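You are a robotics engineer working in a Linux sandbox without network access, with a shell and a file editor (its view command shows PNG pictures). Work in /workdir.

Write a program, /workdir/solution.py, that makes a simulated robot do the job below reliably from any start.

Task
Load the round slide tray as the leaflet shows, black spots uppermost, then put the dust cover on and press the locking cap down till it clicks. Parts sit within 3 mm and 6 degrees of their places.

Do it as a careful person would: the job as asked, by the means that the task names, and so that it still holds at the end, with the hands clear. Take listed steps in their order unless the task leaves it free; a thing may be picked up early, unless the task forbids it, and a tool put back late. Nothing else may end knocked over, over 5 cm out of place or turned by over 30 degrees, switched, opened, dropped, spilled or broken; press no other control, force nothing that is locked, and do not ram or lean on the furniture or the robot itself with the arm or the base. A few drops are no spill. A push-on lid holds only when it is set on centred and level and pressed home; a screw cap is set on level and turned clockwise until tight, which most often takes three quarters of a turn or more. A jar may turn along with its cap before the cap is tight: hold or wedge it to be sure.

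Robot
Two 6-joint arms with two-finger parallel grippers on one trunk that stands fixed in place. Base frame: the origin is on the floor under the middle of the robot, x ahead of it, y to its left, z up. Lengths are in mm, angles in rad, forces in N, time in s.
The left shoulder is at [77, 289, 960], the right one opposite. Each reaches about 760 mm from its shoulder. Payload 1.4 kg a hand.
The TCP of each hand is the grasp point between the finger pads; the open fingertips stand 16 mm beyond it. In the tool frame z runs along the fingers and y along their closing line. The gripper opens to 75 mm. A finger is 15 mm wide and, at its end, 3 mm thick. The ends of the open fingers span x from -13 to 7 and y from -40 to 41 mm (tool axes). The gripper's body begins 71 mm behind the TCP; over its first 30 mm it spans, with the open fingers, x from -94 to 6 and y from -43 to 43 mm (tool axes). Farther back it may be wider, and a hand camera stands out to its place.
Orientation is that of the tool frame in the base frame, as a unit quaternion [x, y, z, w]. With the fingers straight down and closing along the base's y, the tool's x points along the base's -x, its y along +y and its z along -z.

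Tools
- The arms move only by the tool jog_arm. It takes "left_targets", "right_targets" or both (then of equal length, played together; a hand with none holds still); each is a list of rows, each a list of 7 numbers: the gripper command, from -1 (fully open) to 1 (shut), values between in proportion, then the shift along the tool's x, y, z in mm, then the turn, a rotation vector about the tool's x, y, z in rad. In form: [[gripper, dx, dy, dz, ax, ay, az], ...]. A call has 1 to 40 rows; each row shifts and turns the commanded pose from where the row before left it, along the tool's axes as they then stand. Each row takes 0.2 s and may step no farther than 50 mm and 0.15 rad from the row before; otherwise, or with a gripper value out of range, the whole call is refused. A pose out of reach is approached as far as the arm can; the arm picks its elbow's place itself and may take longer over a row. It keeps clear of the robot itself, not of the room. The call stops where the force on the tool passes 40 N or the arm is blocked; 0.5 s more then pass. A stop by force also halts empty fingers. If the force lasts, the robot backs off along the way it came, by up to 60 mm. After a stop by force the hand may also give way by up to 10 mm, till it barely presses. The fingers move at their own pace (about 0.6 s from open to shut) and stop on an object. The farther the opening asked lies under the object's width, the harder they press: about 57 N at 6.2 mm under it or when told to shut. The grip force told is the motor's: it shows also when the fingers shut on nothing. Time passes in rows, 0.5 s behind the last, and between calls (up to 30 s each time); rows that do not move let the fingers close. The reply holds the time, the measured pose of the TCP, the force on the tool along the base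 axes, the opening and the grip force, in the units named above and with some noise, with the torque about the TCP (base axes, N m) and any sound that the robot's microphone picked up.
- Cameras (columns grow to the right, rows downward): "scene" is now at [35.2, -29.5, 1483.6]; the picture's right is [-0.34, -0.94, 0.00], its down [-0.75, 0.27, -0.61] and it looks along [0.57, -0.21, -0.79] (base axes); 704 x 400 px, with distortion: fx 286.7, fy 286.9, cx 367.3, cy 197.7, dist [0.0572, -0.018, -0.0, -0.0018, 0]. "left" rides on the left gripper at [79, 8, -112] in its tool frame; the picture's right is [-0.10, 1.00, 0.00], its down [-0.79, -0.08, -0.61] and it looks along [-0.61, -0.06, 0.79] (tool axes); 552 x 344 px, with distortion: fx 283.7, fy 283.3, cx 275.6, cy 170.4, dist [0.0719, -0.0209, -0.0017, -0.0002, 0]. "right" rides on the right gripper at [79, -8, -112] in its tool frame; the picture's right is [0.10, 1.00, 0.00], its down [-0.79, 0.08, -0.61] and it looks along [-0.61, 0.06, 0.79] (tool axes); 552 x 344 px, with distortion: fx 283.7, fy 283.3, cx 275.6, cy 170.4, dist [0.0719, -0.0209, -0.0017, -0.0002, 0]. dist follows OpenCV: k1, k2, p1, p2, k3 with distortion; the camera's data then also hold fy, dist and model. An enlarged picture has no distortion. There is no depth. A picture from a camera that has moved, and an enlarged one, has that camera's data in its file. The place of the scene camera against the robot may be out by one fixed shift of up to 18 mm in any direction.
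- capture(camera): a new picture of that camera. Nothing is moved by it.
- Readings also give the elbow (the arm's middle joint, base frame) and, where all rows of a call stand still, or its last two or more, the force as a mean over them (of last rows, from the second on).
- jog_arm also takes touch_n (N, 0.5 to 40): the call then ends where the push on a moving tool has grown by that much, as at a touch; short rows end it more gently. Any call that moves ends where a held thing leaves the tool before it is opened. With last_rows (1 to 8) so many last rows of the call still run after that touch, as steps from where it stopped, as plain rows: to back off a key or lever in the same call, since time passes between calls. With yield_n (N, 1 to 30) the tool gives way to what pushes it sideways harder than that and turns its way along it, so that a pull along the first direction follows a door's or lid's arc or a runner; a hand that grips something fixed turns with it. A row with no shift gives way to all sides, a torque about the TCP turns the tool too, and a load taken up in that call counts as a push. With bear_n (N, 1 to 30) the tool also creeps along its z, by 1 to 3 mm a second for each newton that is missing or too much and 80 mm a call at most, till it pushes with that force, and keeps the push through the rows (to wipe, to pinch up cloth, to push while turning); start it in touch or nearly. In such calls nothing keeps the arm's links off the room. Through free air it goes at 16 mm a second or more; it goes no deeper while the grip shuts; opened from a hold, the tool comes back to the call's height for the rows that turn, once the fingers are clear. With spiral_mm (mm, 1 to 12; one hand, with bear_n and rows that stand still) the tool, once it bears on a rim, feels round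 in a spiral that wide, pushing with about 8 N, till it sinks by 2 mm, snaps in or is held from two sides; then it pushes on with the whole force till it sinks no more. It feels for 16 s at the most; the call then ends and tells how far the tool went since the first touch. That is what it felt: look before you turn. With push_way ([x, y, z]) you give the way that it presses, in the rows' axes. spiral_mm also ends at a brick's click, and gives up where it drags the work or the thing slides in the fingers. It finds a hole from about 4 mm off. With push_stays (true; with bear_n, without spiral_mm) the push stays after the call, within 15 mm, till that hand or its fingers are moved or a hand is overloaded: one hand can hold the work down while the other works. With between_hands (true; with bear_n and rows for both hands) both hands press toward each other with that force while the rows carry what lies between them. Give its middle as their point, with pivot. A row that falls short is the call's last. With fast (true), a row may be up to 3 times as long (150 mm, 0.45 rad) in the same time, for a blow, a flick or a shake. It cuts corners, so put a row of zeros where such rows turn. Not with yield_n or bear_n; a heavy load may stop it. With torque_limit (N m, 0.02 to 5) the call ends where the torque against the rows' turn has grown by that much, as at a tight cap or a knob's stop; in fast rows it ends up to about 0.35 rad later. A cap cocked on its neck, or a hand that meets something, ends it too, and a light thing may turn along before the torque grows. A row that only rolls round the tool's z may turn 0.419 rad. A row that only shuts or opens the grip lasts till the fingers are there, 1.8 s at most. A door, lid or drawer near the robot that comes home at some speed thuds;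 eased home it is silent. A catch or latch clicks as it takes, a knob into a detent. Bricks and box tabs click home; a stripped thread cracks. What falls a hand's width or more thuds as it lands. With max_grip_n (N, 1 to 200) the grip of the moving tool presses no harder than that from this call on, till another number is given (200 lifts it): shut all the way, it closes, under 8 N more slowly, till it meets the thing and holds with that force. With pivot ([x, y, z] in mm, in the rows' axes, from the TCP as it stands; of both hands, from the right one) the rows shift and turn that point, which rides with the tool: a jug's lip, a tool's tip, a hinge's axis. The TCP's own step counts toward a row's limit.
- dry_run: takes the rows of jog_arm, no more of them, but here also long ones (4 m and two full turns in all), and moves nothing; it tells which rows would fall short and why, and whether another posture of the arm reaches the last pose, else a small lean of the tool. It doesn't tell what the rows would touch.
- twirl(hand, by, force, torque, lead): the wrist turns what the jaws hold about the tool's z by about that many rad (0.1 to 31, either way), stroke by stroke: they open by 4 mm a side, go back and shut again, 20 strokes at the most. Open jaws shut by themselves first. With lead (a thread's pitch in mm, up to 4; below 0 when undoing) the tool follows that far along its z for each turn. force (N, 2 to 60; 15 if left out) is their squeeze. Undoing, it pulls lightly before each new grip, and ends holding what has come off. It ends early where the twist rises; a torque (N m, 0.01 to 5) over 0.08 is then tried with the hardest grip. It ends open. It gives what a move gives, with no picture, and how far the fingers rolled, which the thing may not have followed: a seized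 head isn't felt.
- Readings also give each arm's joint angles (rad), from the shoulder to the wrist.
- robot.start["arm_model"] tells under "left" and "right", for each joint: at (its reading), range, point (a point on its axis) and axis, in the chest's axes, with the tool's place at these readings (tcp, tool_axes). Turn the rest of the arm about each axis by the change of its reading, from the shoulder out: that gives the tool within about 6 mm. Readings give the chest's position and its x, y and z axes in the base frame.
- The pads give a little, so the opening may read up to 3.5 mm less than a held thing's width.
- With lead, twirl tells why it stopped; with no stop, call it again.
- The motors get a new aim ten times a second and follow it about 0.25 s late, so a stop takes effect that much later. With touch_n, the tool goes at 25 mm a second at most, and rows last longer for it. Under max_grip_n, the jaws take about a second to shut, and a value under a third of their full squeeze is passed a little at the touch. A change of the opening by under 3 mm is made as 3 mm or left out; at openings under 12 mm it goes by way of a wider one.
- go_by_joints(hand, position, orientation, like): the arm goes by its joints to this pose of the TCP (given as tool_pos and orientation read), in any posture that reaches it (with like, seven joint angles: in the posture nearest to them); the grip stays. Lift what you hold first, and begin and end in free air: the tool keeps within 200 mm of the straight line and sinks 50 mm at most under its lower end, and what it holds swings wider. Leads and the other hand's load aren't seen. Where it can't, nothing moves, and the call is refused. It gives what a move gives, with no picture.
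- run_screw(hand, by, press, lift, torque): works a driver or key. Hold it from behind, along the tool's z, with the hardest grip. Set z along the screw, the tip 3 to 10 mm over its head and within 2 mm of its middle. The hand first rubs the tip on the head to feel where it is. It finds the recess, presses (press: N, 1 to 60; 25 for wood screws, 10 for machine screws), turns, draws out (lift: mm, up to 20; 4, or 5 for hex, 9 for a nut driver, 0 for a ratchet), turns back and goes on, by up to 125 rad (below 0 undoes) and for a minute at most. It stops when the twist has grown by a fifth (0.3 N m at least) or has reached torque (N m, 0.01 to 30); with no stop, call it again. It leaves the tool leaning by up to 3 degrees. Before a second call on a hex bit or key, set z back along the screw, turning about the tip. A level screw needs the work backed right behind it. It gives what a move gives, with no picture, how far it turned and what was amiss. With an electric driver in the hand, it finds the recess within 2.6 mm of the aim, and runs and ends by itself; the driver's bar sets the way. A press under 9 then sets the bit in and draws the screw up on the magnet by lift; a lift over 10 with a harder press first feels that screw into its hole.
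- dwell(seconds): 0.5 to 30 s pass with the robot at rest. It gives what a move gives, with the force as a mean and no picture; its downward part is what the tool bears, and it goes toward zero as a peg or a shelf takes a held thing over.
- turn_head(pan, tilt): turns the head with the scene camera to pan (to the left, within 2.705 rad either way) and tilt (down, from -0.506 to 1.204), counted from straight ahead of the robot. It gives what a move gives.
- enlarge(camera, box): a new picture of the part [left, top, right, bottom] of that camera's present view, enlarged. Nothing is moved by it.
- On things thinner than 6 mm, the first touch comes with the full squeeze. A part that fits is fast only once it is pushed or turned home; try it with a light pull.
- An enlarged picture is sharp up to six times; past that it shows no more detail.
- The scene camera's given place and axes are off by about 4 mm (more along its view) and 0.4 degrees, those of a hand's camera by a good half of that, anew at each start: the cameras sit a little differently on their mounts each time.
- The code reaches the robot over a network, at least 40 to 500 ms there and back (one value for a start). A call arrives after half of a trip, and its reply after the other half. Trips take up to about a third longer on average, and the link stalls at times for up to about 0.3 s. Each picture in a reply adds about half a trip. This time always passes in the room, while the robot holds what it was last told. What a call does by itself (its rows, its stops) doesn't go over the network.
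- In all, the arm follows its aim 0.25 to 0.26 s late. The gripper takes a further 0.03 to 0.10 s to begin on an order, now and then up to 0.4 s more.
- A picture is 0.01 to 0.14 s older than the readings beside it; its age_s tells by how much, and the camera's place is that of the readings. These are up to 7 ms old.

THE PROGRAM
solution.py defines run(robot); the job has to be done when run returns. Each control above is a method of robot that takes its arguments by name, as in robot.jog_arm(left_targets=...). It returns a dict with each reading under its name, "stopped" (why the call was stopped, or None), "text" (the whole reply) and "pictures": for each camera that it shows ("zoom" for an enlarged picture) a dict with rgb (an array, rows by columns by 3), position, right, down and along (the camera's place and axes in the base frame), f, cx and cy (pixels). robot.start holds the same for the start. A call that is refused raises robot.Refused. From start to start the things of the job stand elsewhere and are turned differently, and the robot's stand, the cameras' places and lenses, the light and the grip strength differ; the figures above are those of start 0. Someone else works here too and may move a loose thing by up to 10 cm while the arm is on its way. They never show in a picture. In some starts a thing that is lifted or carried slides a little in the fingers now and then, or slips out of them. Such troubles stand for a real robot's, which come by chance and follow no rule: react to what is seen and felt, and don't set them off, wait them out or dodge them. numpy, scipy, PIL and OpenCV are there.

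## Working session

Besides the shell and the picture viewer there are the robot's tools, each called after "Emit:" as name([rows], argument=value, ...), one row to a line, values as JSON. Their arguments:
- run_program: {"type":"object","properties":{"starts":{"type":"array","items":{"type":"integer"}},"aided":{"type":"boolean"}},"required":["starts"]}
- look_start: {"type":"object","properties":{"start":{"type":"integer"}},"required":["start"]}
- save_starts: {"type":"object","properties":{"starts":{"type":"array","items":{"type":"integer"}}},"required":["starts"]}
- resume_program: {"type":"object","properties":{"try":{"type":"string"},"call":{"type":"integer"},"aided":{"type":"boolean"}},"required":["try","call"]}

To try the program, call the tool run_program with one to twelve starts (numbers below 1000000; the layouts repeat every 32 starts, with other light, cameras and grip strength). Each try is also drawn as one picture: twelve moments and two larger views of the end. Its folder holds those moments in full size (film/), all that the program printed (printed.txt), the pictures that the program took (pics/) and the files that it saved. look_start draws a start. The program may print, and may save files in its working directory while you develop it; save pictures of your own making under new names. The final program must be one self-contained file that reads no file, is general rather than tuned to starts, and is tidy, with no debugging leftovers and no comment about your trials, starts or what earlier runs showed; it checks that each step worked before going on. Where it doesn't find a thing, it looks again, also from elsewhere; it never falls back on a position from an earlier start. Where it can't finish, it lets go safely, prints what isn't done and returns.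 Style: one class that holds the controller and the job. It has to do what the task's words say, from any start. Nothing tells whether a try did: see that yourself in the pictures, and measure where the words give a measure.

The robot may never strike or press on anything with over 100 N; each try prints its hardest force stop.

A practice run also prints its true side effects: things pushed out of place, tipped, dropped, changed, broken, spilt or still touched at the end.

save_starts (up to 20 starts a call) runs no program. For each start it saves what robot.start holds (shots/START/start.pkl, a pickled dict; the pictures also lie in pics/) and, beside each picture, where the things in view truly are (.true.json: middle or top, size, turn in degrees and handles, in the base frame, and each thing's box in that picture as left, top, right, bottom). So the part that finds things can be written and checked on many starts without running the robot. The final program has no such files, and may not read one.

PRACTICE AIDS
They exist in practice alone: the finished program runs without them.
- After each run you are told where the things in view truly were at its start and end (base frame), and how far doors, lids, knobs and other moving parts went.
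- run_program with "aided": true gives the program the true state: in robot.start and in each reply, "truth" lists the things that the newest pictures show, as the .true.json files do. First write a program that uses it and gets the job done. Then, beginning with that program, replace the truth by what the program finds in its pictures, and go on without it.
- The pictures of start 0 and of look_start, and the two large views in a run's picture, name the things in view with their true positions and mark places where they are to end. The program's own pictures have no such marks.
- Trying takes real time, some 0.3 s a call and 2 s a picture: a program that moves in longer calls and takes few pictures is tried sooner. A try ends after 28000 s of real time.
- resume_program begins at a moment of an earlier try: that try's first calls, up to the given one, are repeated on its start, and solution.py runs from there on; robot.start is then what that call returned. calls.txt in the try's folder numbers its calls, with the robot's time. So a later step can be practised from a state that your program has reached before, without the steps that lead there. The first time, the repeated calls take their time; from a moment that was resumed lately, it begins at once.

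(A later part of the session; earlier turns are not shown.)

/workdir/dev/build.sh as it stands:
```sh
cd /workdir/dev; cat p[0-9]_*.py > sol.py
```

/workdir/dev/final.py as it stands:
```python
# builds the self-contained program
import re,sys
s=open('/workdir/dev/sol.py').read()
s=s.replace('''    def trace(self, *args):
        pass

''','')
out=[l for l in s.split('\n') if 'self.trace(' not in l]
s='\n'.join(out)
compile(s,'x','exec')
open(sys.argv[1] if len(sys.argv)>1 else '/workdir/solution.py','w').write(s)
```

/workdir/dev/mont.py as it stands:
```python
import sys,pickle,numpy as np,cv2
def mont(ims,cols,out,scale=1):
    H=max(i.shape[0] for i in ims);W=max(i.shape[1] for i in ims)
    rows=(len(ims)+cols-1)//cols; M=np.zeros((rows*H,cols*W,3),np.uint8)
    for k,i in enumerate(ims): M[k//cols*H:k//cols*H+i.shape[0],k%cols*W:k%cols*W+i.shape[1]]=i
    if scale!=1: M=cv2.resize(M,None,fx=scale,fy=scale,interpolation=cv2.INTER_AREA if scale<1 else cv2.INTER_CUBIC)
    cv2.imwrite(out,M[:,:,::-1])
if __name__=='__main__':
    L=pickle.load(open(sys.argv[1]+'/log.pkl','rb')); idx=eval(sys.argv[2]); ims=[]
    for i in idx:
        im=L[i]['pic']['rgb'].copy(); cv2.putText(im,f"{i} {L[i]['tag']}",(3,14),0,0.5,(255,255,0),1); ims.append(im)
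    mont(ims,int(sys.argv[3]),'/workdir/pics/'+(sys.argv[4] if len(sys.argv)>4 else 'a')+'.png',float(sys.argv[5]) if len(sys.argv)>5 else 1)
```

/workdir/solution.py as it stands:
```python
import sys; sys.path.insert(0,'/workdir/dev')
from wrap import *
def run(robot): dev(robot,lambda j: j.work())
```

View /workdir/pics/a.png

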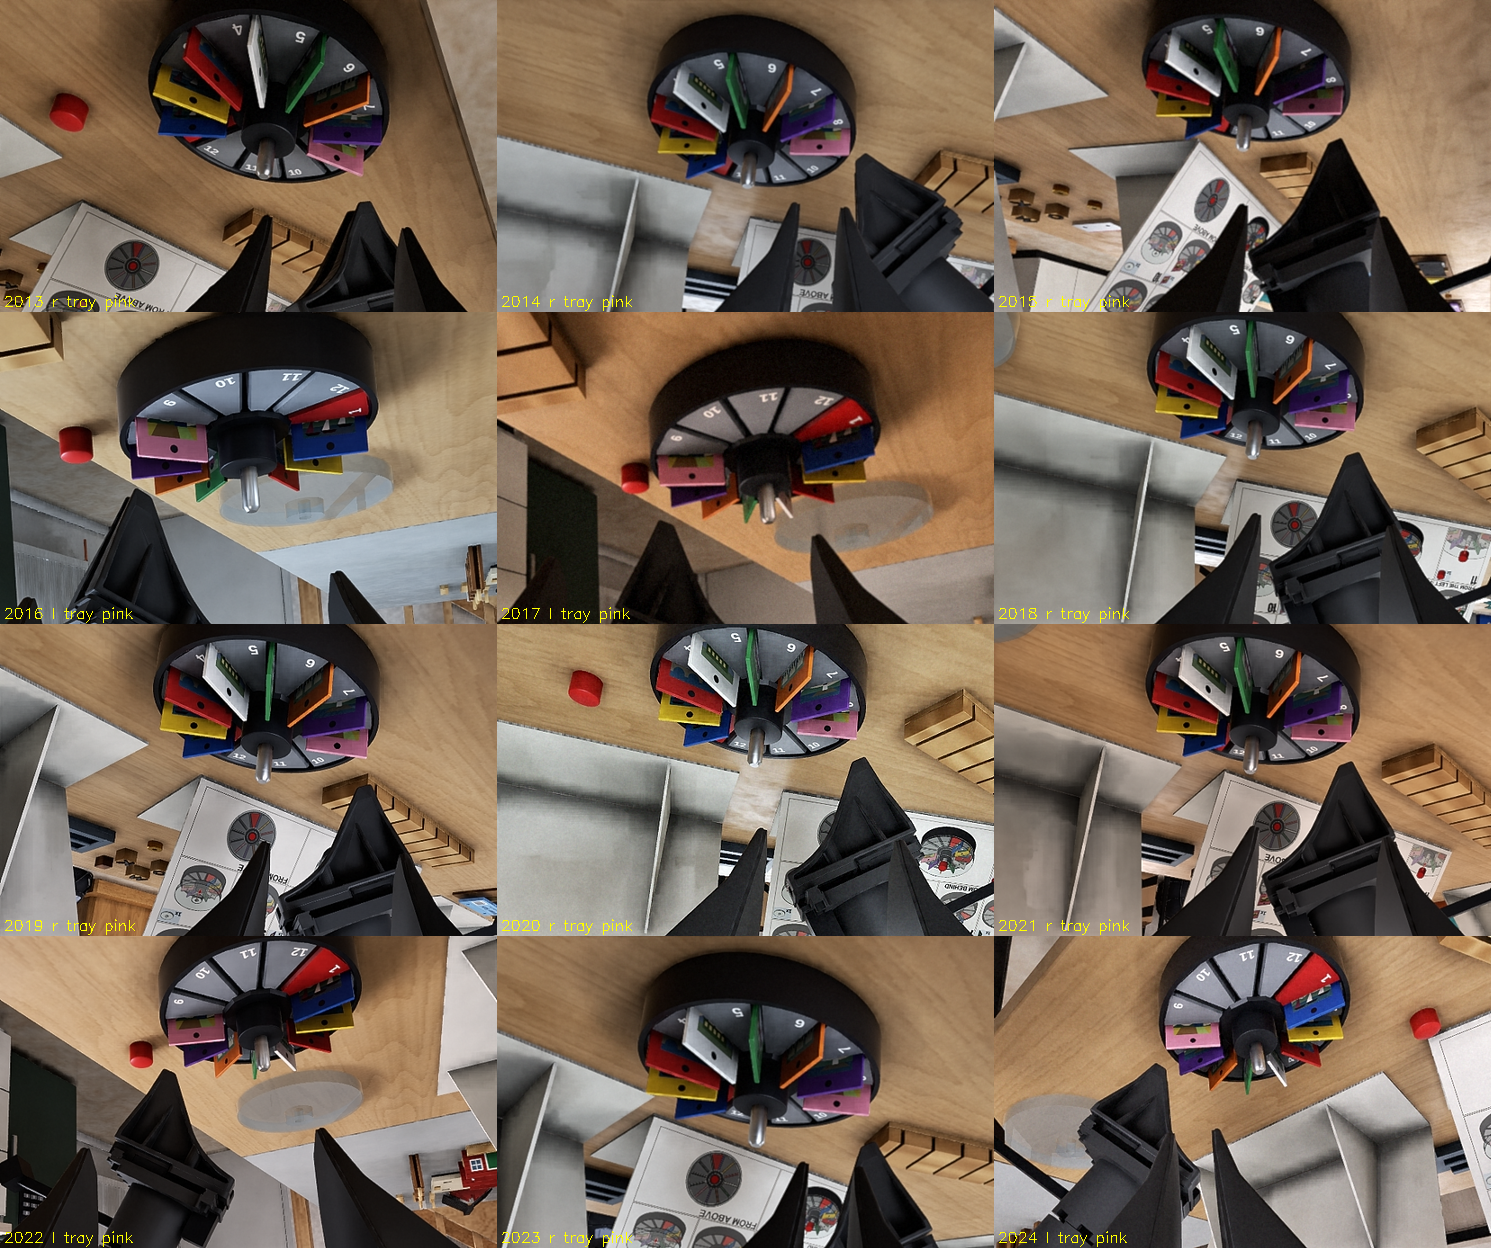

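```bash
cd /workdir/dev; ls ../runs/080_start2013/film; cat > z2.py <<'E'
import json,glob,cv2,numpy as np
from mont import mont
ims=[]
for s in (2013,2014,2015,2018,2019,2020,2021,2023):
    f=sorted(glob.glob(f'../runs/080_start{s}/pics/*_scene.png'))[1]
    im=cv2.imread(f)[:,:,::-1]
    im=cv2.resize(im[30:200,170:420],None,fx=2,fy=2,interpolation=cv2.INTER_CUBIC)
    ims.append(np.ascontiguousarray(im))
mont(ims,3,'/workdir/pics/a.png')
E
python3 z2.py
```

```text
00_0s.png
01_23s.png
02_48s.png
03_60s.png
04_104s.png
05_136s.png
06_194s.png
07_243s.png
08_341s.png
09_425s.png
10_556s.png
11_603s.png
```

View /workdir/pics/a.png

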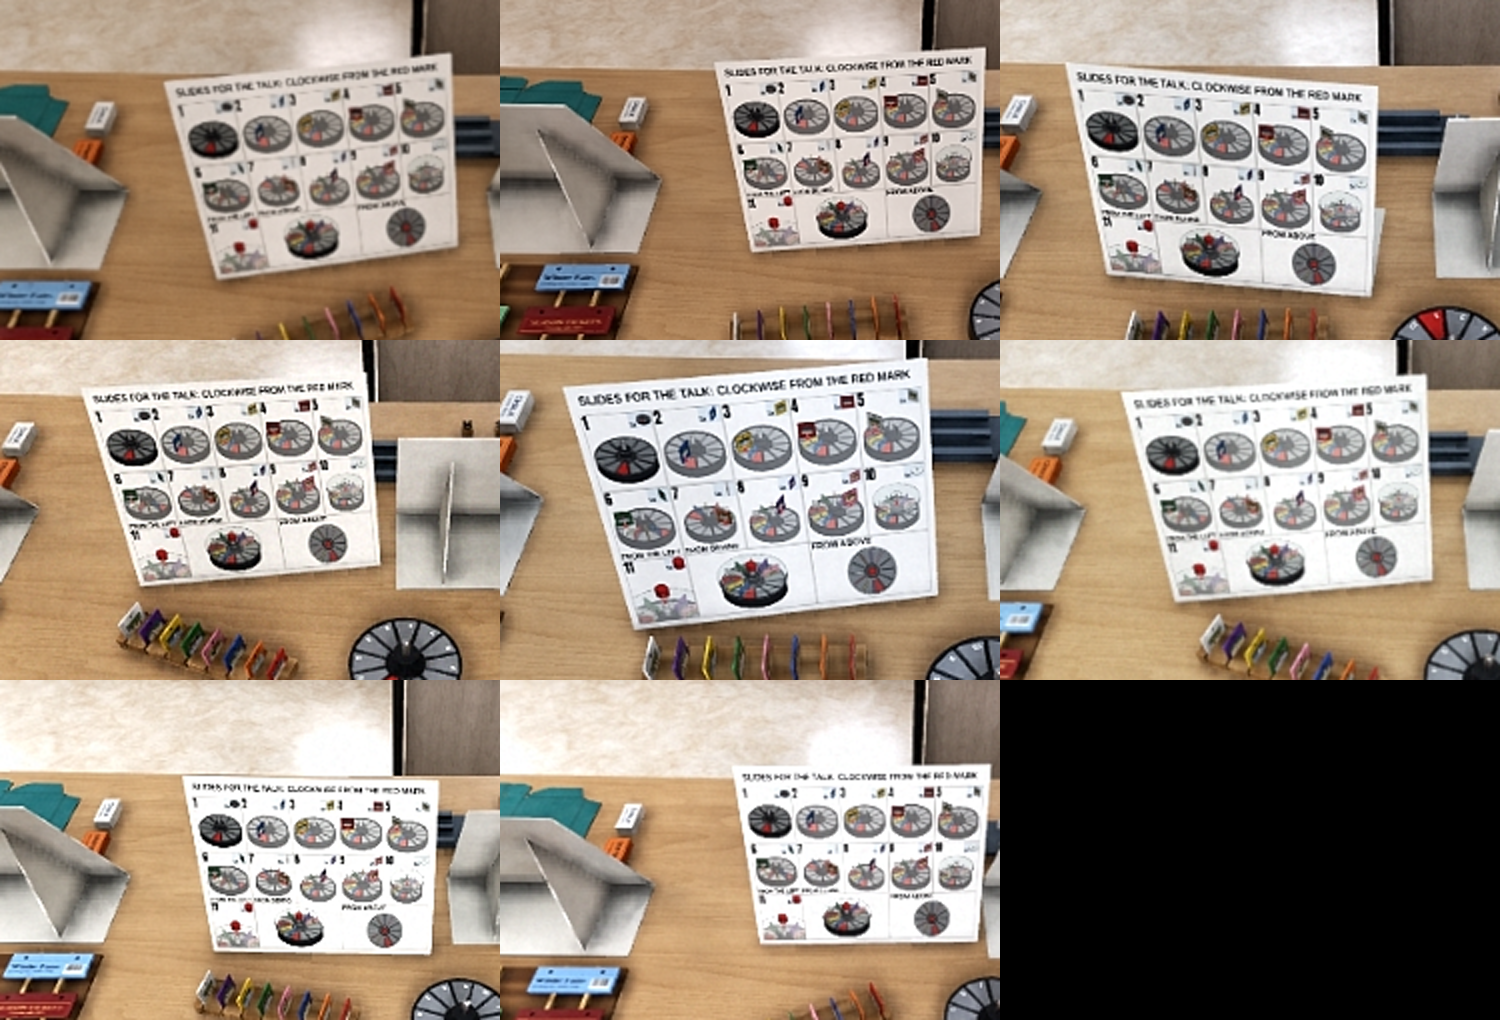

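```bash
cd /workdir/runs; grep -l "slide slipped\|cap slipped" */trace.txt */printed.txt 2>/dev/null | head; for f in $(grep -l "slide slipped\|cap slipped" */trace.txt 2>/dev/null); do echo == $f; grep -n -B6 -A14 "MISHAP the .*\(slide\|cap\) slipped" $f | cut -c1-170 | head -40; tail -6 $f | cut -c1-160 | head -2; done; grep -h "heard: " 07[5-9]*/trace.txt 080*/trace.txt | sed 's/.*heard: //' | sort | uniq -c
```

```text
041_start99/trace.txt
== 041_start99/trace.txt
25-#4 left tray n=120 share=0.90 [1.5 0.8 0.7] [0.  0.  2.8]
26-    surprise 0 35
27-#4 left pink n=24 share=1.00 [ 1.6 -0.1  1.4] [-0.  -0.4  0. ]
28-    settle 5 [ 0.9 -0.6  1.1] [-0.1  0.1 -0.1]
29-    settle 0 [-0.4  0.1 -0.4] [-0.2  0.2 -0.2]
30-DROP pink [412.6 -72.6 803.1]
31:[305] t=501.1 MISHAP the pink slide slipped out of the left hand
32-[305] t=501.1 MARK mishap
33-Mishap: the pink slide slipped out of the left hand.
34-[310] t=504.7 find pink
35-#9 scene tray n=198 share=0.92 [ 0.7  0.9 -0.1] [-0.   0.1  0.1]
36-#9 scene pink n=33 share=1.00 [ 0.4 -0.1 -0.1] [-0.3 -0.   0.1]
37-[315] t=516.2 MARK slot7
38-[315] t=516.2 MARK cover
39-[315] t=516.2 plan cover right 15.0
40-#10 right cover n=58 share=1.00 [-2.6 -5.1 -0.4] [-0.4  0.  -0.5]
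41-#11 right cover n=55 share=0.98 [-0.3 -1.6  0.5] [-0.4  0.1 -0.1]
42-    settle 22 [-0.8 -1.9  0.1] [-0.   0.1  0. ]
43-    settle 8 [ 0.6  0.2 -1.5] [-0.1  0.1 -0.1]
44-    settle 0 [ 2.1 -0.8  1.2] [-0.1 -0.3  0.2]
45-    settle 0 [-1.5 -0.  -1.1] [-0.  0.  0.]
--
101-#33 right tray n=89 share=0.86 [ 0.3  0.8 -0.9] [ 0.1  0.  -0. ]
102-#33 right cap n=43 share=0.84 [ 0.8  0.  -1.1] [-0.3 -0.5  0. ]
103-    settle 5 [ 1.2 -0.9  0.9] [-0.  -0.3  0.1]
104-    settle 0 [-1.1 -0.1 -2. ] [-0.1  0.3  0.1]
105-    settle 0 [ 0.6 -0.2 -0.9] [-0.2 -0.1  0.1]
106-DROP cap [ 450.8 -111.1  834.1]
107:[398] t=639.9 MISHAP the cap slipped out of the right hand
108-[398] t=639.9 MARK mishap
109-Mishap: the cap slipped out of the right hand.
110-   TEXT 403 heard: snap
111-[403] t=644.1 find cap
112-#38 scene tray n=185 share=0.86 [ 0.2  0.2 -0.1] [-0.   0.1  0.1]
113-#38 scene cap n=51 share=1.00 [0.  0.1 0.6] [-0.6  0.  -0. ]
114-[408] t=655.2 MARK cap
115-[]
116-left off [ 0.6 -0.3  0.5  2.9  2.1 -4.4] gain% [-0.4  0.2 -0.5 -0.  -0.4 -0.2] foot [-0.9 -2.8  1.4] mount [ 1.1 -1.6 -0.8] [ 0.  -0.1 -0.1]
117-right off [ 0.1  0.1  0.7  2.2  0.3 -3.1] gain% [-0.3  0.1 -0.2  0.2  0.5 -0.3] foot [ 0.3  2.9 -1.4] mount [ 2.1  0.8 -3.2] [-0.1 -0.2 -0.2]
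118-scene [ 0.8 11.1 -3. ] table [0.1]
[408] t=655.2 MARK cap
[]
     34 snap
      1 thud
```

```bash
cd /workdir/dev && sh build.sh && python3 final.py && python3 unused.py; awk 'length>120{print FILENAME": "FNR}' ../solution.py; grep -n "trace\|open(\|truth\|pickle\|import " ../solution.py; wc ../solution.py; python3 -m pyflakes ../solution.py 2>&1 | head; grep -n "#" ../solution.py | grep -v "\-\-\-\-" | cut -c1-150
```

```text
unused ['__init__', 'run']
long []
>120 0
7:import contextlib
8:import copy
9:import itertools
10:import math
11:import re
12:from types import SimpleNamespace
14:import cv2
15:import numpy as np
16:from scipy.optimize import linear_sum_assignment
17:from scipy.spatial.transform import Rotation
 1832 11736 95231 ../solution.py
python3.13: No module named pyflakes
19:# The leaflet's order, clockwise from the red mark.
22:# Sizes of the parts; heights count from the table.
32:# The tints that edges are sought by; an edge's layer is its tint's number here, 0 is brightness.
563:# How stiffly each joint follows its command, in N mm per rad.
566:# The point of the tool that takes hold.
568:# Balls (x, y, z, radius) that enclose a hand with its camera and wrist, in the tool frame.
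571:# Points all over an open gripper and its camera.
576:# The middle and the half sizes of the plate that the arms stand on.
657:# What is estimated for an arm, with its scatter before the first look: the joints' offsets and
658:# gains, the foot's shift, the camera's shift and turn on its mount, and the tool's play, which
659:# changes as the arm moves. SAG is how far each joint gives per mm of lever beyond LEVER.
667:# How far a thing may shift and turn in its own frame, by what carries it.
674:# The least count and share of edge points that must agree for a thing to count as seen.
677:# The height at which a hand crosses the table, and that of the leaflets that stand round the parts.
680:# Where things are held: a slide in its own frame, the others by height over their foot.
683:# Beyond this distance from an arm a thing is first drawn nearer, by the first of these grips that reaches it:
684:# tilt in degrees, height, how far short of its middle, least bend of the elbow. A flatter grip reaches
685:# farther, but must be higher to keep the camera off the table; a short one may squeeze the thing away.
691:# The heights at which the cover and the cap end on the tray.
931:        if thing == "rack" and fit.share < 0.8:  # its slides may lean, so go by its slots alone
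1278:        for opening in (width - 9, 0) if width > 20 else (0,):  # so that a miss hardly shifts a wide thinggrep: warning: stray \ before -
grep: warning: stray \ before -
grep: warning: stray \ before -
```

Emit:
run_program(starts=[2025,2026,2027,2028,2029,2030,2031,2032,2048,2049,2050,2054], aided=false)

```text
start 2025: the program ran to its end; ended at 626 s after 389 calls; force stops 0; side effects: none; picture: runs/081_start2025/film.png
truly, at the start (base frame, mm): round slide tray middle [553.0, -170.0, 784.0], turned -100.0 degrees; blue slide middle [513.0, 117.0, 771.0], turned -110.0 degrees; yellow slide middle [550.0, 218.0, 771.0], turned -110.0 degrees; red slide middle [487.0, 50.0, 771.0], turned -110.0 degrees; white slide middle [575.0, 286.0, 771.0], turned -110.0 degrees; green slide middle [538.0, 185.0, 771.0], turned -110.0 degrees; orange slide middle [500.0, 83.0, 771.0], turned -110.0 degrees; purple slide middle [563.0, 252.0, 771.0], turned -110.0 degrees; pink slide middle [525.0, 151.0, 771.0], turned -110.0 degrees; dust cover middle [525.0, -546.0, 757.0], turned -24.0 degrees; locking cap middle [419.0, -319.0, 750.0], turned -9.0 degrees; black divider middle [445.0, 580.0, 756.0], turned -90.0 degrees; front cover middle [535.0, 580.0, 756.0], turned -90.0 degrees; yellow ticket pad middle [448.0, 750.0, 758.0], turned -90.0 degrees; ribbed board middle [535.0, 665.0, 747.0], turned -90.0 degrees
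truly, at the end (base frame, mm): round slide tray middle [549.0, -172.0, 784.0], turned 56.0 degrees; blue slide middle [595.0, -204.0, 771.0], turned 56.0 degrees; yellow slide middle [574.0, -223.0, 771.0], turned 26.0 degrees; red slide middle [544.0, -228.0, 771.0], turned -5.0 degrees; white slide middle [517.0, -219.0, 771.0], turned -34.0 degrees; green slide middle [498.0, -196.0, 771.0], turned -64.0 degrees; orange slide middle [492.0, -167.0, 771.0], turned -94.0 degrees; purple slide middle [502.0, -140.0, 771.0], turned -124.0 degrees; pink slide middle [525.0, -121.0, 771.0], turned -155.0 degrees; dust cover middle [549.0, -173.0, 799.0], turned 19.0 degrees; locking cap middle [549.0, -172.0, 827.0], turned 8.0 degrees; black divider middle [445.0, 580.0, 756.0], turned -90.0 degrees
The tray is loaded, covered and locked.

start 2026: the program ran to its end; ended at 626 s after 387 calls; force stops 0; side effects: none; picture: runs/081_start2026/film.png
truly, at the start (base frame, mm): round slide tray middle [441.0, -117.0, 784.0], turned 76.0 degrees; blue slide middle [504.0, 182.0, 771.0], turned -83.0 degrees; yellow slide middle [490.0, 289.0, 771.0], turned -83.0 degrees; red slide middle [513.0, 111.0, 771.0], turned -83.0 degrees; white slide middle [481.0, 361.0, 771.0], turned -83.0 degrees; green slide middle [495.0, 254.0, 771.0], turned -83.0 degrees; orange slide middle [508.0, 146.0, 771.0], turned -83.0 degrees; purple slide middle [486.0, 325.0, 771.0], turned -83.0 degrees; pink slide middle [499.0, 218.0, 771.0], turned -83.0 degrees; dust cover middle [411.0, -366.0, 757.0], turned -103.0 degrees; locking cap middle [590.0, -184.0, 750.0], turned 153.0 degrees; slide sorter middle [497.0, 236.0, 751.0], turned -83.0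 degrees; slide leaflet middle [727.0, 205.0, 873.0], turned -73.0 degrees
truly, at the end (base frame, mm): round slide tray middle [442.0, -115.0, 784.0], turned 71.0 degrees; blue slide middle [495.0, -134.0, 771.0], turned 71.0 degrees; yellow slide middle [479.0, -158.0, 771.0], turned 41.0 degrees; red slide middle [453.0, -171.0, 771.0], turned 11.0 degrees; white slide middle [424.0, -169.0, 771.0], turned -19.0 degrees; green slide middle [399.0, -152.0, 771.0], turned -49.0 degrees; orange slide middle [387.0, -126.0, 771.0], turned -79.0 degrees; purple slide middle [389.0, -97.0, 771.0], turned -109.0 degrees; pink slide middle [405.0, -73.0, 771.0], turned -139.0 degrees; dust cover middle [443.0, -115.0, 799.0], turned -67.0 degrees; locking cap middle [442.0, -115.0, 827.0], turned 166.0 degrees; black divider middle [394.0, 680.0, 756.0], turned -90.0 degrees
The tray is loaded, covered and locked.

start 2027: the program ran to its end; ended at 645 s after 408 calls; force stops 0; side effects: none; picture: runs/081_start2027/film.png
truly, at the start (base frame, mm): round slide tray middle [547.0, -133.0, 784.0], turned 90.0 degrees; blue slide middle [571.0, 175.0, 771.0], turned -91.0 degrees; yellow slide middle [573.0, 283.0, 771.0], turned -91.0 degrees; red slide middle [570.0, 103.0, 771.0], turned -91.0 degrees; white slide middle [575.0, 355.0, 771.0], turned -91.0 degrees; green slide middle [573.0, 247.0, 771.0], turned -91.0 degrees; orange slide middle [571.0, 139.0, 771.0], turned -91.0 degrees; purple slide middle [574.0, 319.0, 771.0], turned -91.0 degrees; pink slide middle [572.0, 211.0, 771.0], turned -91.0 degrees; dust cover middle [532.0, -352.0, 757.0], turned -90.0 degrees; locking cap middle [396.0, -307.0, 750.0], turned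 -176.0 degrees; black divider middle [445.0, 630.0, 756.0], turned -90.0 degrees; front cover middle [535.0, 630.0, 756.0], turned -90.0 degrees; yellow ticket pad middle [448.0, 800.0, 758.0], turned -90.0 degrees; ribbed board middle [535.0, 715.0, 747.0], turned -90.0 degrees
truly, at the end (base frame, mm): round slide tray middle [546.0, -136.0, 784.0], turned 97.0 degrees; blue slide middle [602.0, -130.0, 771.0], turned 97.0 degrees; yellow slide middle [598.0, -158.0, 771.0], turned 67.0 degrees; red slide middle [580.0, -181.0, 771.0], turned 36.0 degrees; white slide middle [552.0, -193.0, 771.0], turned 7.0 degrees; green slide middle [524.0, -188.0, 771.0], turned -23.0 degrees; orange slide middle [501.0, -170.0, 771.0], turned -53.0 degrees; purple slide middle [490.0, -143.0, 771.0], turned -83.0 degrees; pink slide middle [494.0, -114.0, 771.0], turned -114.0 degrees; dust cover middle [547.0, -136.0, 799.0], turned -65.0 degrees; locking cap middle [546.0, -136.0, 827.0], turned -155.0 degrees; black divider middle [445.0, 630.0, 756.0], turned -90.0 degrees
The tray is loaded, covered and locked.

start 2028: the program ran to its end; ended at 669 s after 425 calls; force stops 0; side effects: none; picture: runs/081_start2028/film.png
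truly, at the start (base frame, mm): round slide tray middle [525.0, -131.0, 784.0], turned -33.0 degrees; blue slide middle [587.0, 110.0, 771.0], turned -62.0 degrees; yellow slide middle [536.0, 205.0, 771.0], turned -62.0 degrees; red slide middle [621.0, 47.0, 771.0], turned -62.0 degrees; white slide middle [501.0, 269.0, 771.0], turned -62.0 degrees; green slide middle [553.0, 173.0, 771.0], turned -62.0 degrees; orange slide middle [604.0, 78.0, 771.0], turned -62.0 degrees; purple slide middle [518.0, 237.0, 771.0], turned -62.0 degrees; pink slide middle [570.0, 142.0, 771.0], turned -62.0 degrees; dust cover middle [492.0, -486.0, 757.0], turned 0.0 degrees; locking cap middle [439.0, -326.0, 750.0], turned 106.0 degrees; black divider middle [445.0, 630.0, 756.0], turned -90.0 degrees; front cover middle [535.0, 630.0, 756.0], turned -90.0 degrees; slide sorter middle [561.0, 158.0, 751.0], turned -62.0 degrees; ribbed board middle [535.0, 715.0, 747.0], turned -90.0 degrees; yellow ticket pad middle [448.0, 800.0, 758.0], turned -90.0 degrees
truly, at the end (base frame, mm): round slide tray middle [515.0, -138.0, 784.0], turned 87.0 degrees; blue slide middle [571.0, -141.0, 771.0], turned 87.0 degrees; yellow slide middle [562.0, -169.0, 771.0], turned 57.0 degrees; red slide middle [540.0, -189.0, 771.0], turned 27.0 degrees; white slide middle [512.0, -195.0, 771.0], turned -3.0 degrees; green slide middle [484.0, -186.0, 771.0], turned -33.0 degrees; orange slide middle [464.0, -164.0, 771.0], turned -64.0 degrees; purple slide middle [458.0, -135.0, 771.0], turned -93.0 degrees; pink slide middle [467.0, -107.0, 771.0], turned -123.0 degrees; dust cover middle [516.0, -138.0, 799.0], turned 42.0 degrees; locking cap middle [515.0, -138.0, 827.0], turned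 126.0 degrees; black divider middle [445.0, 630.0, 756.0], turned -90.0 degrees
Mishap: the right arm was stopped: stopped in row 10 (right hand): the held thing left the tool; the commanded pose is now the measured one.
Mishap: the cap is not where it was.
The tray is loaded, covered and locked.

start 2029: the program ran to its end; ended at 654 s after 385 calls; force stops 0; side effects: none; picture: runs/081_start2029/film.png
truly, at the start (base frame, mm): round slide tray middle [378.0, -191.0, 784.0], turned 61.0 degrees; blue slide middle [537.0, 69.0, 771.0], turned -75.0 degrees; yellow slide middle [508.0, 173.0, 771.0], turned -75.0 degrees; red slide middle [556.0, 0.0, 771.0], turned -75.0 degrees; white slide middle [489.0, 243.0, 771.0], turned -75.0 degrees; green slide middle [518.0, 139.0, 771.0], turned -75.0 degrees; orange slide middle [547.0, 34.0, 771.0], turned -75.0 degrees; purple slide middle [499.0, 208.0, 771.0], turned -75.0 degrees; pink slide middle [527.0, 104.0, 771.0], turned -75.0 degrees; dust cover middle [478.0, -460.0, 757.0], turned -100.0 degrees; locking cap middle [564.0, -172.0, 750.0], turned 158.0 degrees; black divider middle [395.0, 580.0, 756.0], turned -90.0 degrees; front cover middle [485.0, 580.0, 756.0], turned -90.0 degrees; ribbed board middle [485.0, 665.0, 747.0], turned -90.0 degrees; yellow ticket pad middle [398.0, 750.0, 758.0], turned -90.0 degrees; blue ticket pad middle [572.0, 580.0, 758.0], turned -90.0 degrees
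truly, at the end (base frame, mm): round slide tray middle [375.0, -188.0, 784.0], turned 53.0 degrees; blue slide middle [420.0, -223.0, 771.0], turned 53.0 degrees; yellow slide middle [397.0, -240.0, 771.0], turned 23.0 degrees; red slide middle [367.0, -246.0, 771.0], turned -7.0 degrees; white slide middle [341.0, -234.0, 771.0], turned -37.0 degrees; green slide middle [323.0, -211.0, 771.0], turned -67.0 degrees; orange slide middle [318.0, -181.0, 771.0], turned -97.0 degrees; purple slide middle [329.0, -154.0, 771.0], turned -127.0 degrees; pink slide middle [353.0, -136.0, 771.0], turned -158.0 degrees; dust cover middle [376.0, -189.0, 799.0], turned -60.0 degrees; locking cap middle [375.0, -188.0, 827.0], turned 162.0 degrees; black divider middle [395.0, 580.0, 756.0], turned -90.0 degrees; front cover middle [485.0, 580.0, 756.0], turned -90.0 degrees
The tray is loaded, covered and locked.

start 2030: the program ran to its end; ended at 632 s after 415 calls; force stops 0; side effects: none; picture: runs/081_start2030/film.png
truly, at the start (base frame, mm): round slide tray middle [471.0, -101.0, 784.0], turned 129.0 degrees; blue slide middle [475.0, 227.0, 771.0], turned -119.0 degrees; yellow slide middle [527.0, 322.0, 771.0], turned -119.0 degrees; red slide middle [440.0, 164.0, 771.0], turned -119.0 degrees; white slide middle [562.0, 385.0, 771.0], turned -119.0 degrees; green slide middle [509.0, 290.0, 771.0], turned -119.0 degrees; orange slide middle [457.0, 196.0, 771.0], turned -119.0 degrees; purple slide middle [544.0, 353.0, 771.0], turned -119.0 degrees; pink slide middle [492.0, 259.0, 771.0], turned -119.0 degrees; dust cover middle [484.0, -376.0, 757.0], turned 50.0 degrees; locking cap middle [316.0, -305.0, 750.0], turned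 169.0 degrees; black divider middle [395.0, 680.0, 756.0], turned -90.0 degrees; front cover middle [485.0, 680.0, 756.0], turned -90.0 degrees; slide sorter middle [501.0, 275.0, 751.0], turned -119.0 degrees; ribbed board middle [485.0, 765.0, 747.0], turned -90.0 degrees; yellow ticket pad middle [398.0, 850.0, 758.0], turned -90.0 degrees
truly, at the end (base frame, mm): round slide tray middle [523.0, -135.0, 784.0], turned 56.0 degrees; blue slide middle [571.0, -167.0, 771.0], turned 56.0 degrees; yellow slide middle [549.0, -186.0, 771.0], turned 26.0 degrees; red slide middle [520.0, -191.0, 771.0], turned -3.0 degrees; white slide middle [492.0, -183.0, 771.0], turned -34.0 degrees; green slide middle [473.0, -160.0, 771.0], turned -64.0 degrees; orange slide middle [467.0, -132.0, 771.0], turned -94.0 degrees; purple slide middle [477.0, -103.0, 771.0], turned -123.0 degrees; pink slide middle [498.0, -84.0, 771.0], turned -154.0 degrees; dust cover middle [524.0, -135.0, 799.0], turned 80.0 degrees; locking cap middle [523.0, -135.0, 827.0], turned -171.0 degrees; black divider middle [395.0, 680.0, 756.0], turned -90.0 degrees
Mishap: the tray was moved.
The tray is loaded, covered and locked.

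start 2031: the program ran to its end; ended at 701 s after 413 calls; force stops 0; side effects: none; picture: runs/081_start2031/film.png
truly, at the start (base frame, mm): round slide tray middle [430.0, -194.0, 784.0], turned -112.0 degrees; blue slide middle [519.0, 61.0, 771.0], turned -153.0 degrees; yellow slide middle [615.0, 111.0, 771.0], turned -153.0 degrees; red slide middle [455.0, 28.0, 771.0], turned -153.0 degrees; white slide middle [678.0, 144.0, 771.0], turned -153.0 degrees; green slide middle [583.0, 95.0, 771.0], turned -153.0 degrees; orange slide middle [487.0, 45.0, 771.0], turned -153.0 degrees; purple slide middle [646.0, 128.0, 771.0], turned -153.0 degrees; pink slide middle [551.0, 78.0, 771.0], turned -153.0 degrees; dust cover middle [184.0, -435.0, 757.0], turned -61.0 degrees; locking cap middle [249.0, -286.0, 750.0], turned 90.0 degrees; type leaflet middle [468.0, -503.0, 873.0], turned 45.0 degrees; slide sorter middle [567.0, 86.0, 751.0], turned -153.0 degrees
truly, at the end (base frame, mm): round slide tray middle [423.0, -194.0, 784.0], turned 66.0 degrees; blue slide middle [475.0, -217.0, 771.0], turned 66.0 degrees; yellow slide middle [457.0, -239.0, 771.0], turned 37.0 degrees; red slide middle [430.0, -250.0, 771.0], turned 6.0 degrees; white slide middle [401.0, -247.0, 771.0], turned -24.0 degrees; green slide middle [378.0, -227.0, 771.0], turned -54.0 degrees; orange slide middle [367.0, -200.0, 771.0], turned -84.0 degrees; purple slide middle [371.0, -171.0, 771.0], turned -114.0 degrees; pink slide middle [390.0, -147.0, 771.0], turned -144.0 degrees; dust cover middle [424.0, -193.0, 799.0], turned -10.0 degrees; locking cap middle [423.0, -194.0, 827.0], turned 41.0 degrees; type leaflet middle [468.0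, -503.0, 873.0], turned 45.0 degrees
The tray is loaded, covered and locked.

start 2032: the program ran to its end; ended at 661 s after 400 calls; force stops 0; side effects: none; picture: runs/081_start2032/film.png
truly, at the start (base frame, mm): round slide tray middle [522.0, -200.0, 784.0], turned -9.0 degrees; blue slide middle [508.0, 93.0, 771.0], turned -91.0 degrees; yellow slide middle [510.0, 201.0, 771.0], turned -91.0 degrees; red slide middle [507.0, 21.0, 771.0], turned -91.0 degrees; white slide middle [512.0, 273.0, 771.0], turned -91.0 degrees; green slide middle [510.0, 165.0, 771.0], turned -91.0 degrees; orange slide middle [507.0, 57.0, 771.0], turned -91.0 degrees; purple slide middle [511.0, 237.0, 771.0], turned -91.0 degrees; pink slide middle [509.0, 129.0, 771.0], turned -91.0 degrees; dust cover middle [507.0, -469.0, 757.0], turned 138.0 degrees; locking cap middle [452.0, -36.0, 750.0], turned -36.0 degrees; slide sorter middle [509.0, 147.0, 751.0], turned -91.0 degrees; slide leaflet middle [741.0, 143.0, 873.0], turned -87.0 degrees
truly, at the end (base frame, mm): round slide tray middle [518.0, -198.0, 784.0], turned 54.0 degrees; blue slide middle [564.0, -232.0, 771.0], turned 54.0 degrees; yellow slide middle [541.0, -250.0, 771.0], turned 24.0 degrees; red slide middle [512.0, -255.0, 771.0], turned -6.0 degrees; white slide middle [485.0, -245.0, 771.0], turned -36.0 degrees; green slide middle [466.0, -222.0, 771.0], turned -66.0 degrees; orange slide middle [462.0, -193.0, 771.0], turned -96.0 degrees; purple slide middle [472.0, -166.0, 771.0], turned -126.0 degrees; pink slide middle [495.0, -146.0, 771.0], turned -156.0 degrees; dust cover middle [518.0, -198.0, 799.0], turned 171.0 degrees; locking cap middle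 [518.0, -198.0, 827.0], turned -57.0 degrees; black divider middle [445.0, 630.0, 756.0], turned -90.0 degrees
The tray is loaded, covered and locked.

start 2048: the program ran to its end; ended at 719 s after 391 calls; force stops 0; side effects: none; picture: runs/081_start2048/film.png
truly, at the start (base frame, mm): round slide tray middle [635.0, -96.0, 784.0], turned -56.0 degrees; blue slide middle [429.0, 7.0, 771.0], turned -60.0 degrees; yellow slide middle [375.0, 101.0, 771.0], turned -60.0 degrees; red slide middle [465.0, -55.0, 771.0], turned -60.0 degrees; white slide middle [339.0, 163.0, 771.0], turned -60.0 degrees; green slide middle [393.0, 69.0, 771.0], turned -60.0 degrees; orange slide middle [447.0, -24.0, 771.0], turned -60.0 degrees; purple slide middle [357.0, 132.0, 771.0], turned -60.0 degrees; pink slide middle [411.0, 38.0, 771.0], turned -60.0 degrees; dust cover middle [799.0, -282.0, 757.0], turned 28.0 degrees; locking cap middle [533.0, -191.0, 750.0], turned 95.0 degrees; slide sorter middle [402.0, 54.0, 751.0], turned -60.0 degrees; slide leaflet middle [570.0, 330.0, 873.0], turned -51.0 degrees; front cover middle [145.0, 470.0, 756.0], turned -45.0 degrees
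truly, at the end (base frame, mm): round slide tray middle [635.0, -101.0, 784.0], turned 96.0 degrees; blue slide middle [691.0, -95.0, 771.0], turned 96.0 degrees; yellow slide middle [686.0, -124.0, 771.0], turned 66.0 degrees; red slide middle [668.0, -147.0, 771.0], turned 36.0 degrees; white slide middle [641.0, -157.0, 771.0], turned 6.0 degrees; green slide middle [612.0, -153.0, 771.0], turned -24.0 degrees; orange slide middle [589.0, -135.0, 771.0], turned -54.0 degrees; purple slide middle [578.0, -107.0, 771.0], turned -84.0 degrees; pink slide middle [583.0, -77.0, 771.0], turned -114.0 degrees; dust cover middle [635.0, -101.0, 799.0], turned 44.0 degrees; locking cap middle [635.0, -101.0, 827.0], turned 98.0 degrees; blue ticket pad middle [206.0, 532.0, 758.0], turned -45.0 degrees; front cover middle [145.0, 470.0, 756.0], turned -45.0 degrees; ribbed board middle [85.0, 530.0, 747.0], turned -45.0 degrees; box leaflet middle [220.0, 750.0, 873.0], turned 135.0 degrees
The tray is loaded, covered and locked.

start 2049: the program ran to its end; ended at 771 s after 406 calls; force stops 0; side effects: none; picture: runs/081_start2049/film.png
truly, at the start (base frame, mm): round slide tray middle [574.0, -101.0, 784.0], turned 41.0 degrees; blue slide middle [369.0, 0.0, 771.0], turned -66.0 degrees; yellow slide middle [325.0, 98.0, 771.0], turned -66.0 degrees; red slide middle [398.0, -66.0, 771.0], turned -66.0 degrees; white slide middle [296.0, 164.0, 771.0], turned -66.0 degrees; green slide middle [340.0, 66.0, 771.0], turned -66.0 degrees; orange slide middle [384.0, -33.0, 771.0], turned -66.0 degrees; purple slide middle [310.0, 131.0, 771.0], turned -66.0 degrees; pink slide middle [354.0, 33.0, 771.0], turned -66.0 degrees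; dust cover middle [757.0, -277.0, 757.0], turned -42.0 degrees; locking cap middle [484.0, -193.0, 750.0], turned 30.0 degrees; slide sorter middle [347.0, 49.0, 751.0], turned -66.0 degrees; slide leaflet middle [534.0, 285.0, 873.0], turned -49.0 degrees
truly, at the end (base frame, mm): round slide tray middle [572.0, -100.0, 784.0], turned 140.0 degrees; blue slide middle [609.0, -56.0, 771.0], turned 140.0 degrees; yellow slide middle [626.0, -81.0, 771.0], turned 111.0 degrees; red slide middle [628.0, -110.0, 771.0], turned 81.0 degrees; white slide middle [616.0, -136.0, 771.0], turned 50.0 degrees; green slide middle [592.0, -153.0, 771.0], turned 20.0 degrees; orange slide middle [563.0, -156.0, 771.0], turned -10.0 degrees; purple slide middle [536.0, -144.0, 771.0], turned -40.0 degrees; pink slide middle [519.0, -120.0, 771.0], turned -70.0 degrees; dust cover middle [573.0, -100.0, 799.0], turned -22.0 degrees; locking cap middle [572.0, -100.0, 827.0], turned 22.0 degrees; blue ticket pad middle [136.0, 532.0, 758.0], turned -45.0 degrees; box leaflet middle [149.0, 750.0, 873.0], turned 135.0 degrees; ribbed board middle [14.0, 530.0, 747.0], turned -45.0 degrees; slide leaflet middle [534.0, 285.0, 873.0], turned -49.0 degrees
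The tray is loaded, covered and locked.

start 2050: the program ran to its end; ended at 553 s after 356 calls; force stops 0; side effects: none; picture: runs/081_start2050/film.png
truly, at the start (base frame, mm): round slide tray middle [512.0, -29.0, 784.0], turned -136.0 degrees; blue slide middle [524.0, 234.0, 771.0], turned -110.0 degrees; yellow slide middle [560.0, 335.0, 771.0], turned -110.0 degrees; red slide middle [499.0, 166.0, 771.0], turned -110.0 degrees; white slide middle [585.0, 403.0, 771.0], turned -110.0 degrees; green slide middle [548.0, 302.0, 771.0], turned -110.0 degrees; orange slide middle [511.0, 200.0, 771.0], turned -110.0 degrees; purple slide middle [573.0, 369.0, 771.0], turned -110.0 degrees; pink slide middle [536.0, 268.0, 771.0], turned -110.0 degrees; dust cover middle [553.0, -307.0, 757.0], turned -74.0 degrees; locking cap middle [397.0, -245.0, 750.0], turned 12.0 degrees; black divider middle [445.0, 730.0, 756.0], turned -90.0 degrees; slide sorter middle [542.0, 285.0, 751.0], turned -110.0 degrees; front cover middle [535.0, 730.0, 756.0], turned -90.0 degrees
truly, at the end (base frame, mm): round slide tray middle [508.0, -33.0, 784.0], turned 52.0 degrees; blue slide middle [553.0, -69.0, 771.0], turned 52.0 degrees; yellow slide middle [529.0, -86.0, 771.0], turned 22.0 degrees; red slide middle [500.0, -89.0, 771.0], turned -8.0 degrees; white slide middle [473.0, -78.0, 771.0], turned -37.0 degrees; green slide middle [455.0, -55.0, 771.0], turned -68.0 degrees; orange slide middle [452.0, -25.0, 771.0], turned -98.0 degrees; purple slide middle [463.0, 1.0, 771.0], turned -128.0 degrees; pink slide middle [487.0, 20.0, 771.0], turned -157.0 degrees; dust cover middle [507.0, -34.0, 799.0], turned -41.0 degrees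; locking cap middle [508.0, -33.0, 827.0], turned 34.0 degrees
The tray is loaded, covered and locked.

start 2054: the program ran to its end; ended at 703 s after 404 calls; force stops 0; side effects: none; picture: runs/081_start2054/film.png
truly, at the start (base frame, mm): round slide tray middle [620.0, -76.0, 784.0], turned -60.0 degrees; blue slide middle [453.0, 91.0, 771.0], turned -50.0 degrees; yellow slide middle [383.0, 174.0, 771.0], turned -50.0 degrees; red slide middle [499.0, 36.0, 771.0], turned -50.0 degrees; white slide middle [336.0, 229.0, 771.0], turned -50.0 degrees; green slide middle [406.0, 146.0, 771.0], turned -50.0 degrees; orange slide middle [476.0, 64.0, 771.0], turned -50.0 degrees; purple slide middle [360.0, 201.0, 771.0], turned -50.0 degrees; pink slide middle [429.0, 119.0, 771.0], turned -50.0 degrees; dust cover middle [795.0, -302.0, 757.0], turned 2.0 degrees; locking cap middle [538.0, -207.0, 750.0], turned -89.0 degrees; slide sorter middle [418.0, 133.0, 751.0], turned -50.0 degrees; slide leaflet middle [555.0, 335.0, 873.0], turned -42.0 degrees
truly, at the end (base frame, mm): round slide tray middle [619.0, -82.0, 784.0], turned 111.0 degrees; blue slide middle [672.0, -61.0, 771.0], turned 111.0 degrees; yellow slide middle [676.0, -90.0, 771.0], turned 81.0 degrees; red slide middle [664.0, -117.0, 771.0], turned 51.0 degrees; white slide middle [640.0, -135.0, 771.0], turned 21.0 degrees; green slide middle [610.0, -138.0, 771.0], turned -9.0 degrees; orange slide middle [583.0, -126.0, 771.0], turned -38.0 degrees; purple slide middle [566.0, -102.0, 771.0], turned -69.0 degrees; pink slide middle [562.0, -73.0, 771.0], turned -99.0 degrees; dust cover middle [619.0, -82.0, 799.0], turned 21.0 degrees; locking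 cap middle [619.0, -82.0, 827.0], turned -79.0 degrees; blue ticket pad middle [136.0, 532.0, 758.0], turned -45.0 degrees; box leaflet middle [149.0, 750.0, 873.0], turned 135.0 degrees; ribbed board middle [14.0, 530.0, 747.0], turned -45.0 degrees
The tray is loaded, covered and locked.
```

```bash
cd /workdir; cp solution.py dev/final_b.py; ls runs/081_start2028; grep -n -i "left the tool\|thud\|stopped" runs/081_start2028/calls.txt | head; sed -n 1,6p runs/081_start2028/calls.txt | cut -c1-200
```

```text
calls.txt
film
film.png
pics
printed.txt
solution.py
1 3.4 s jog_arm
2 7.2 s jog_arm
3 8.4 s turn_head
4 8.6 s capture
5 8.9 s enlarge
6 14.9 s jog_arm
```

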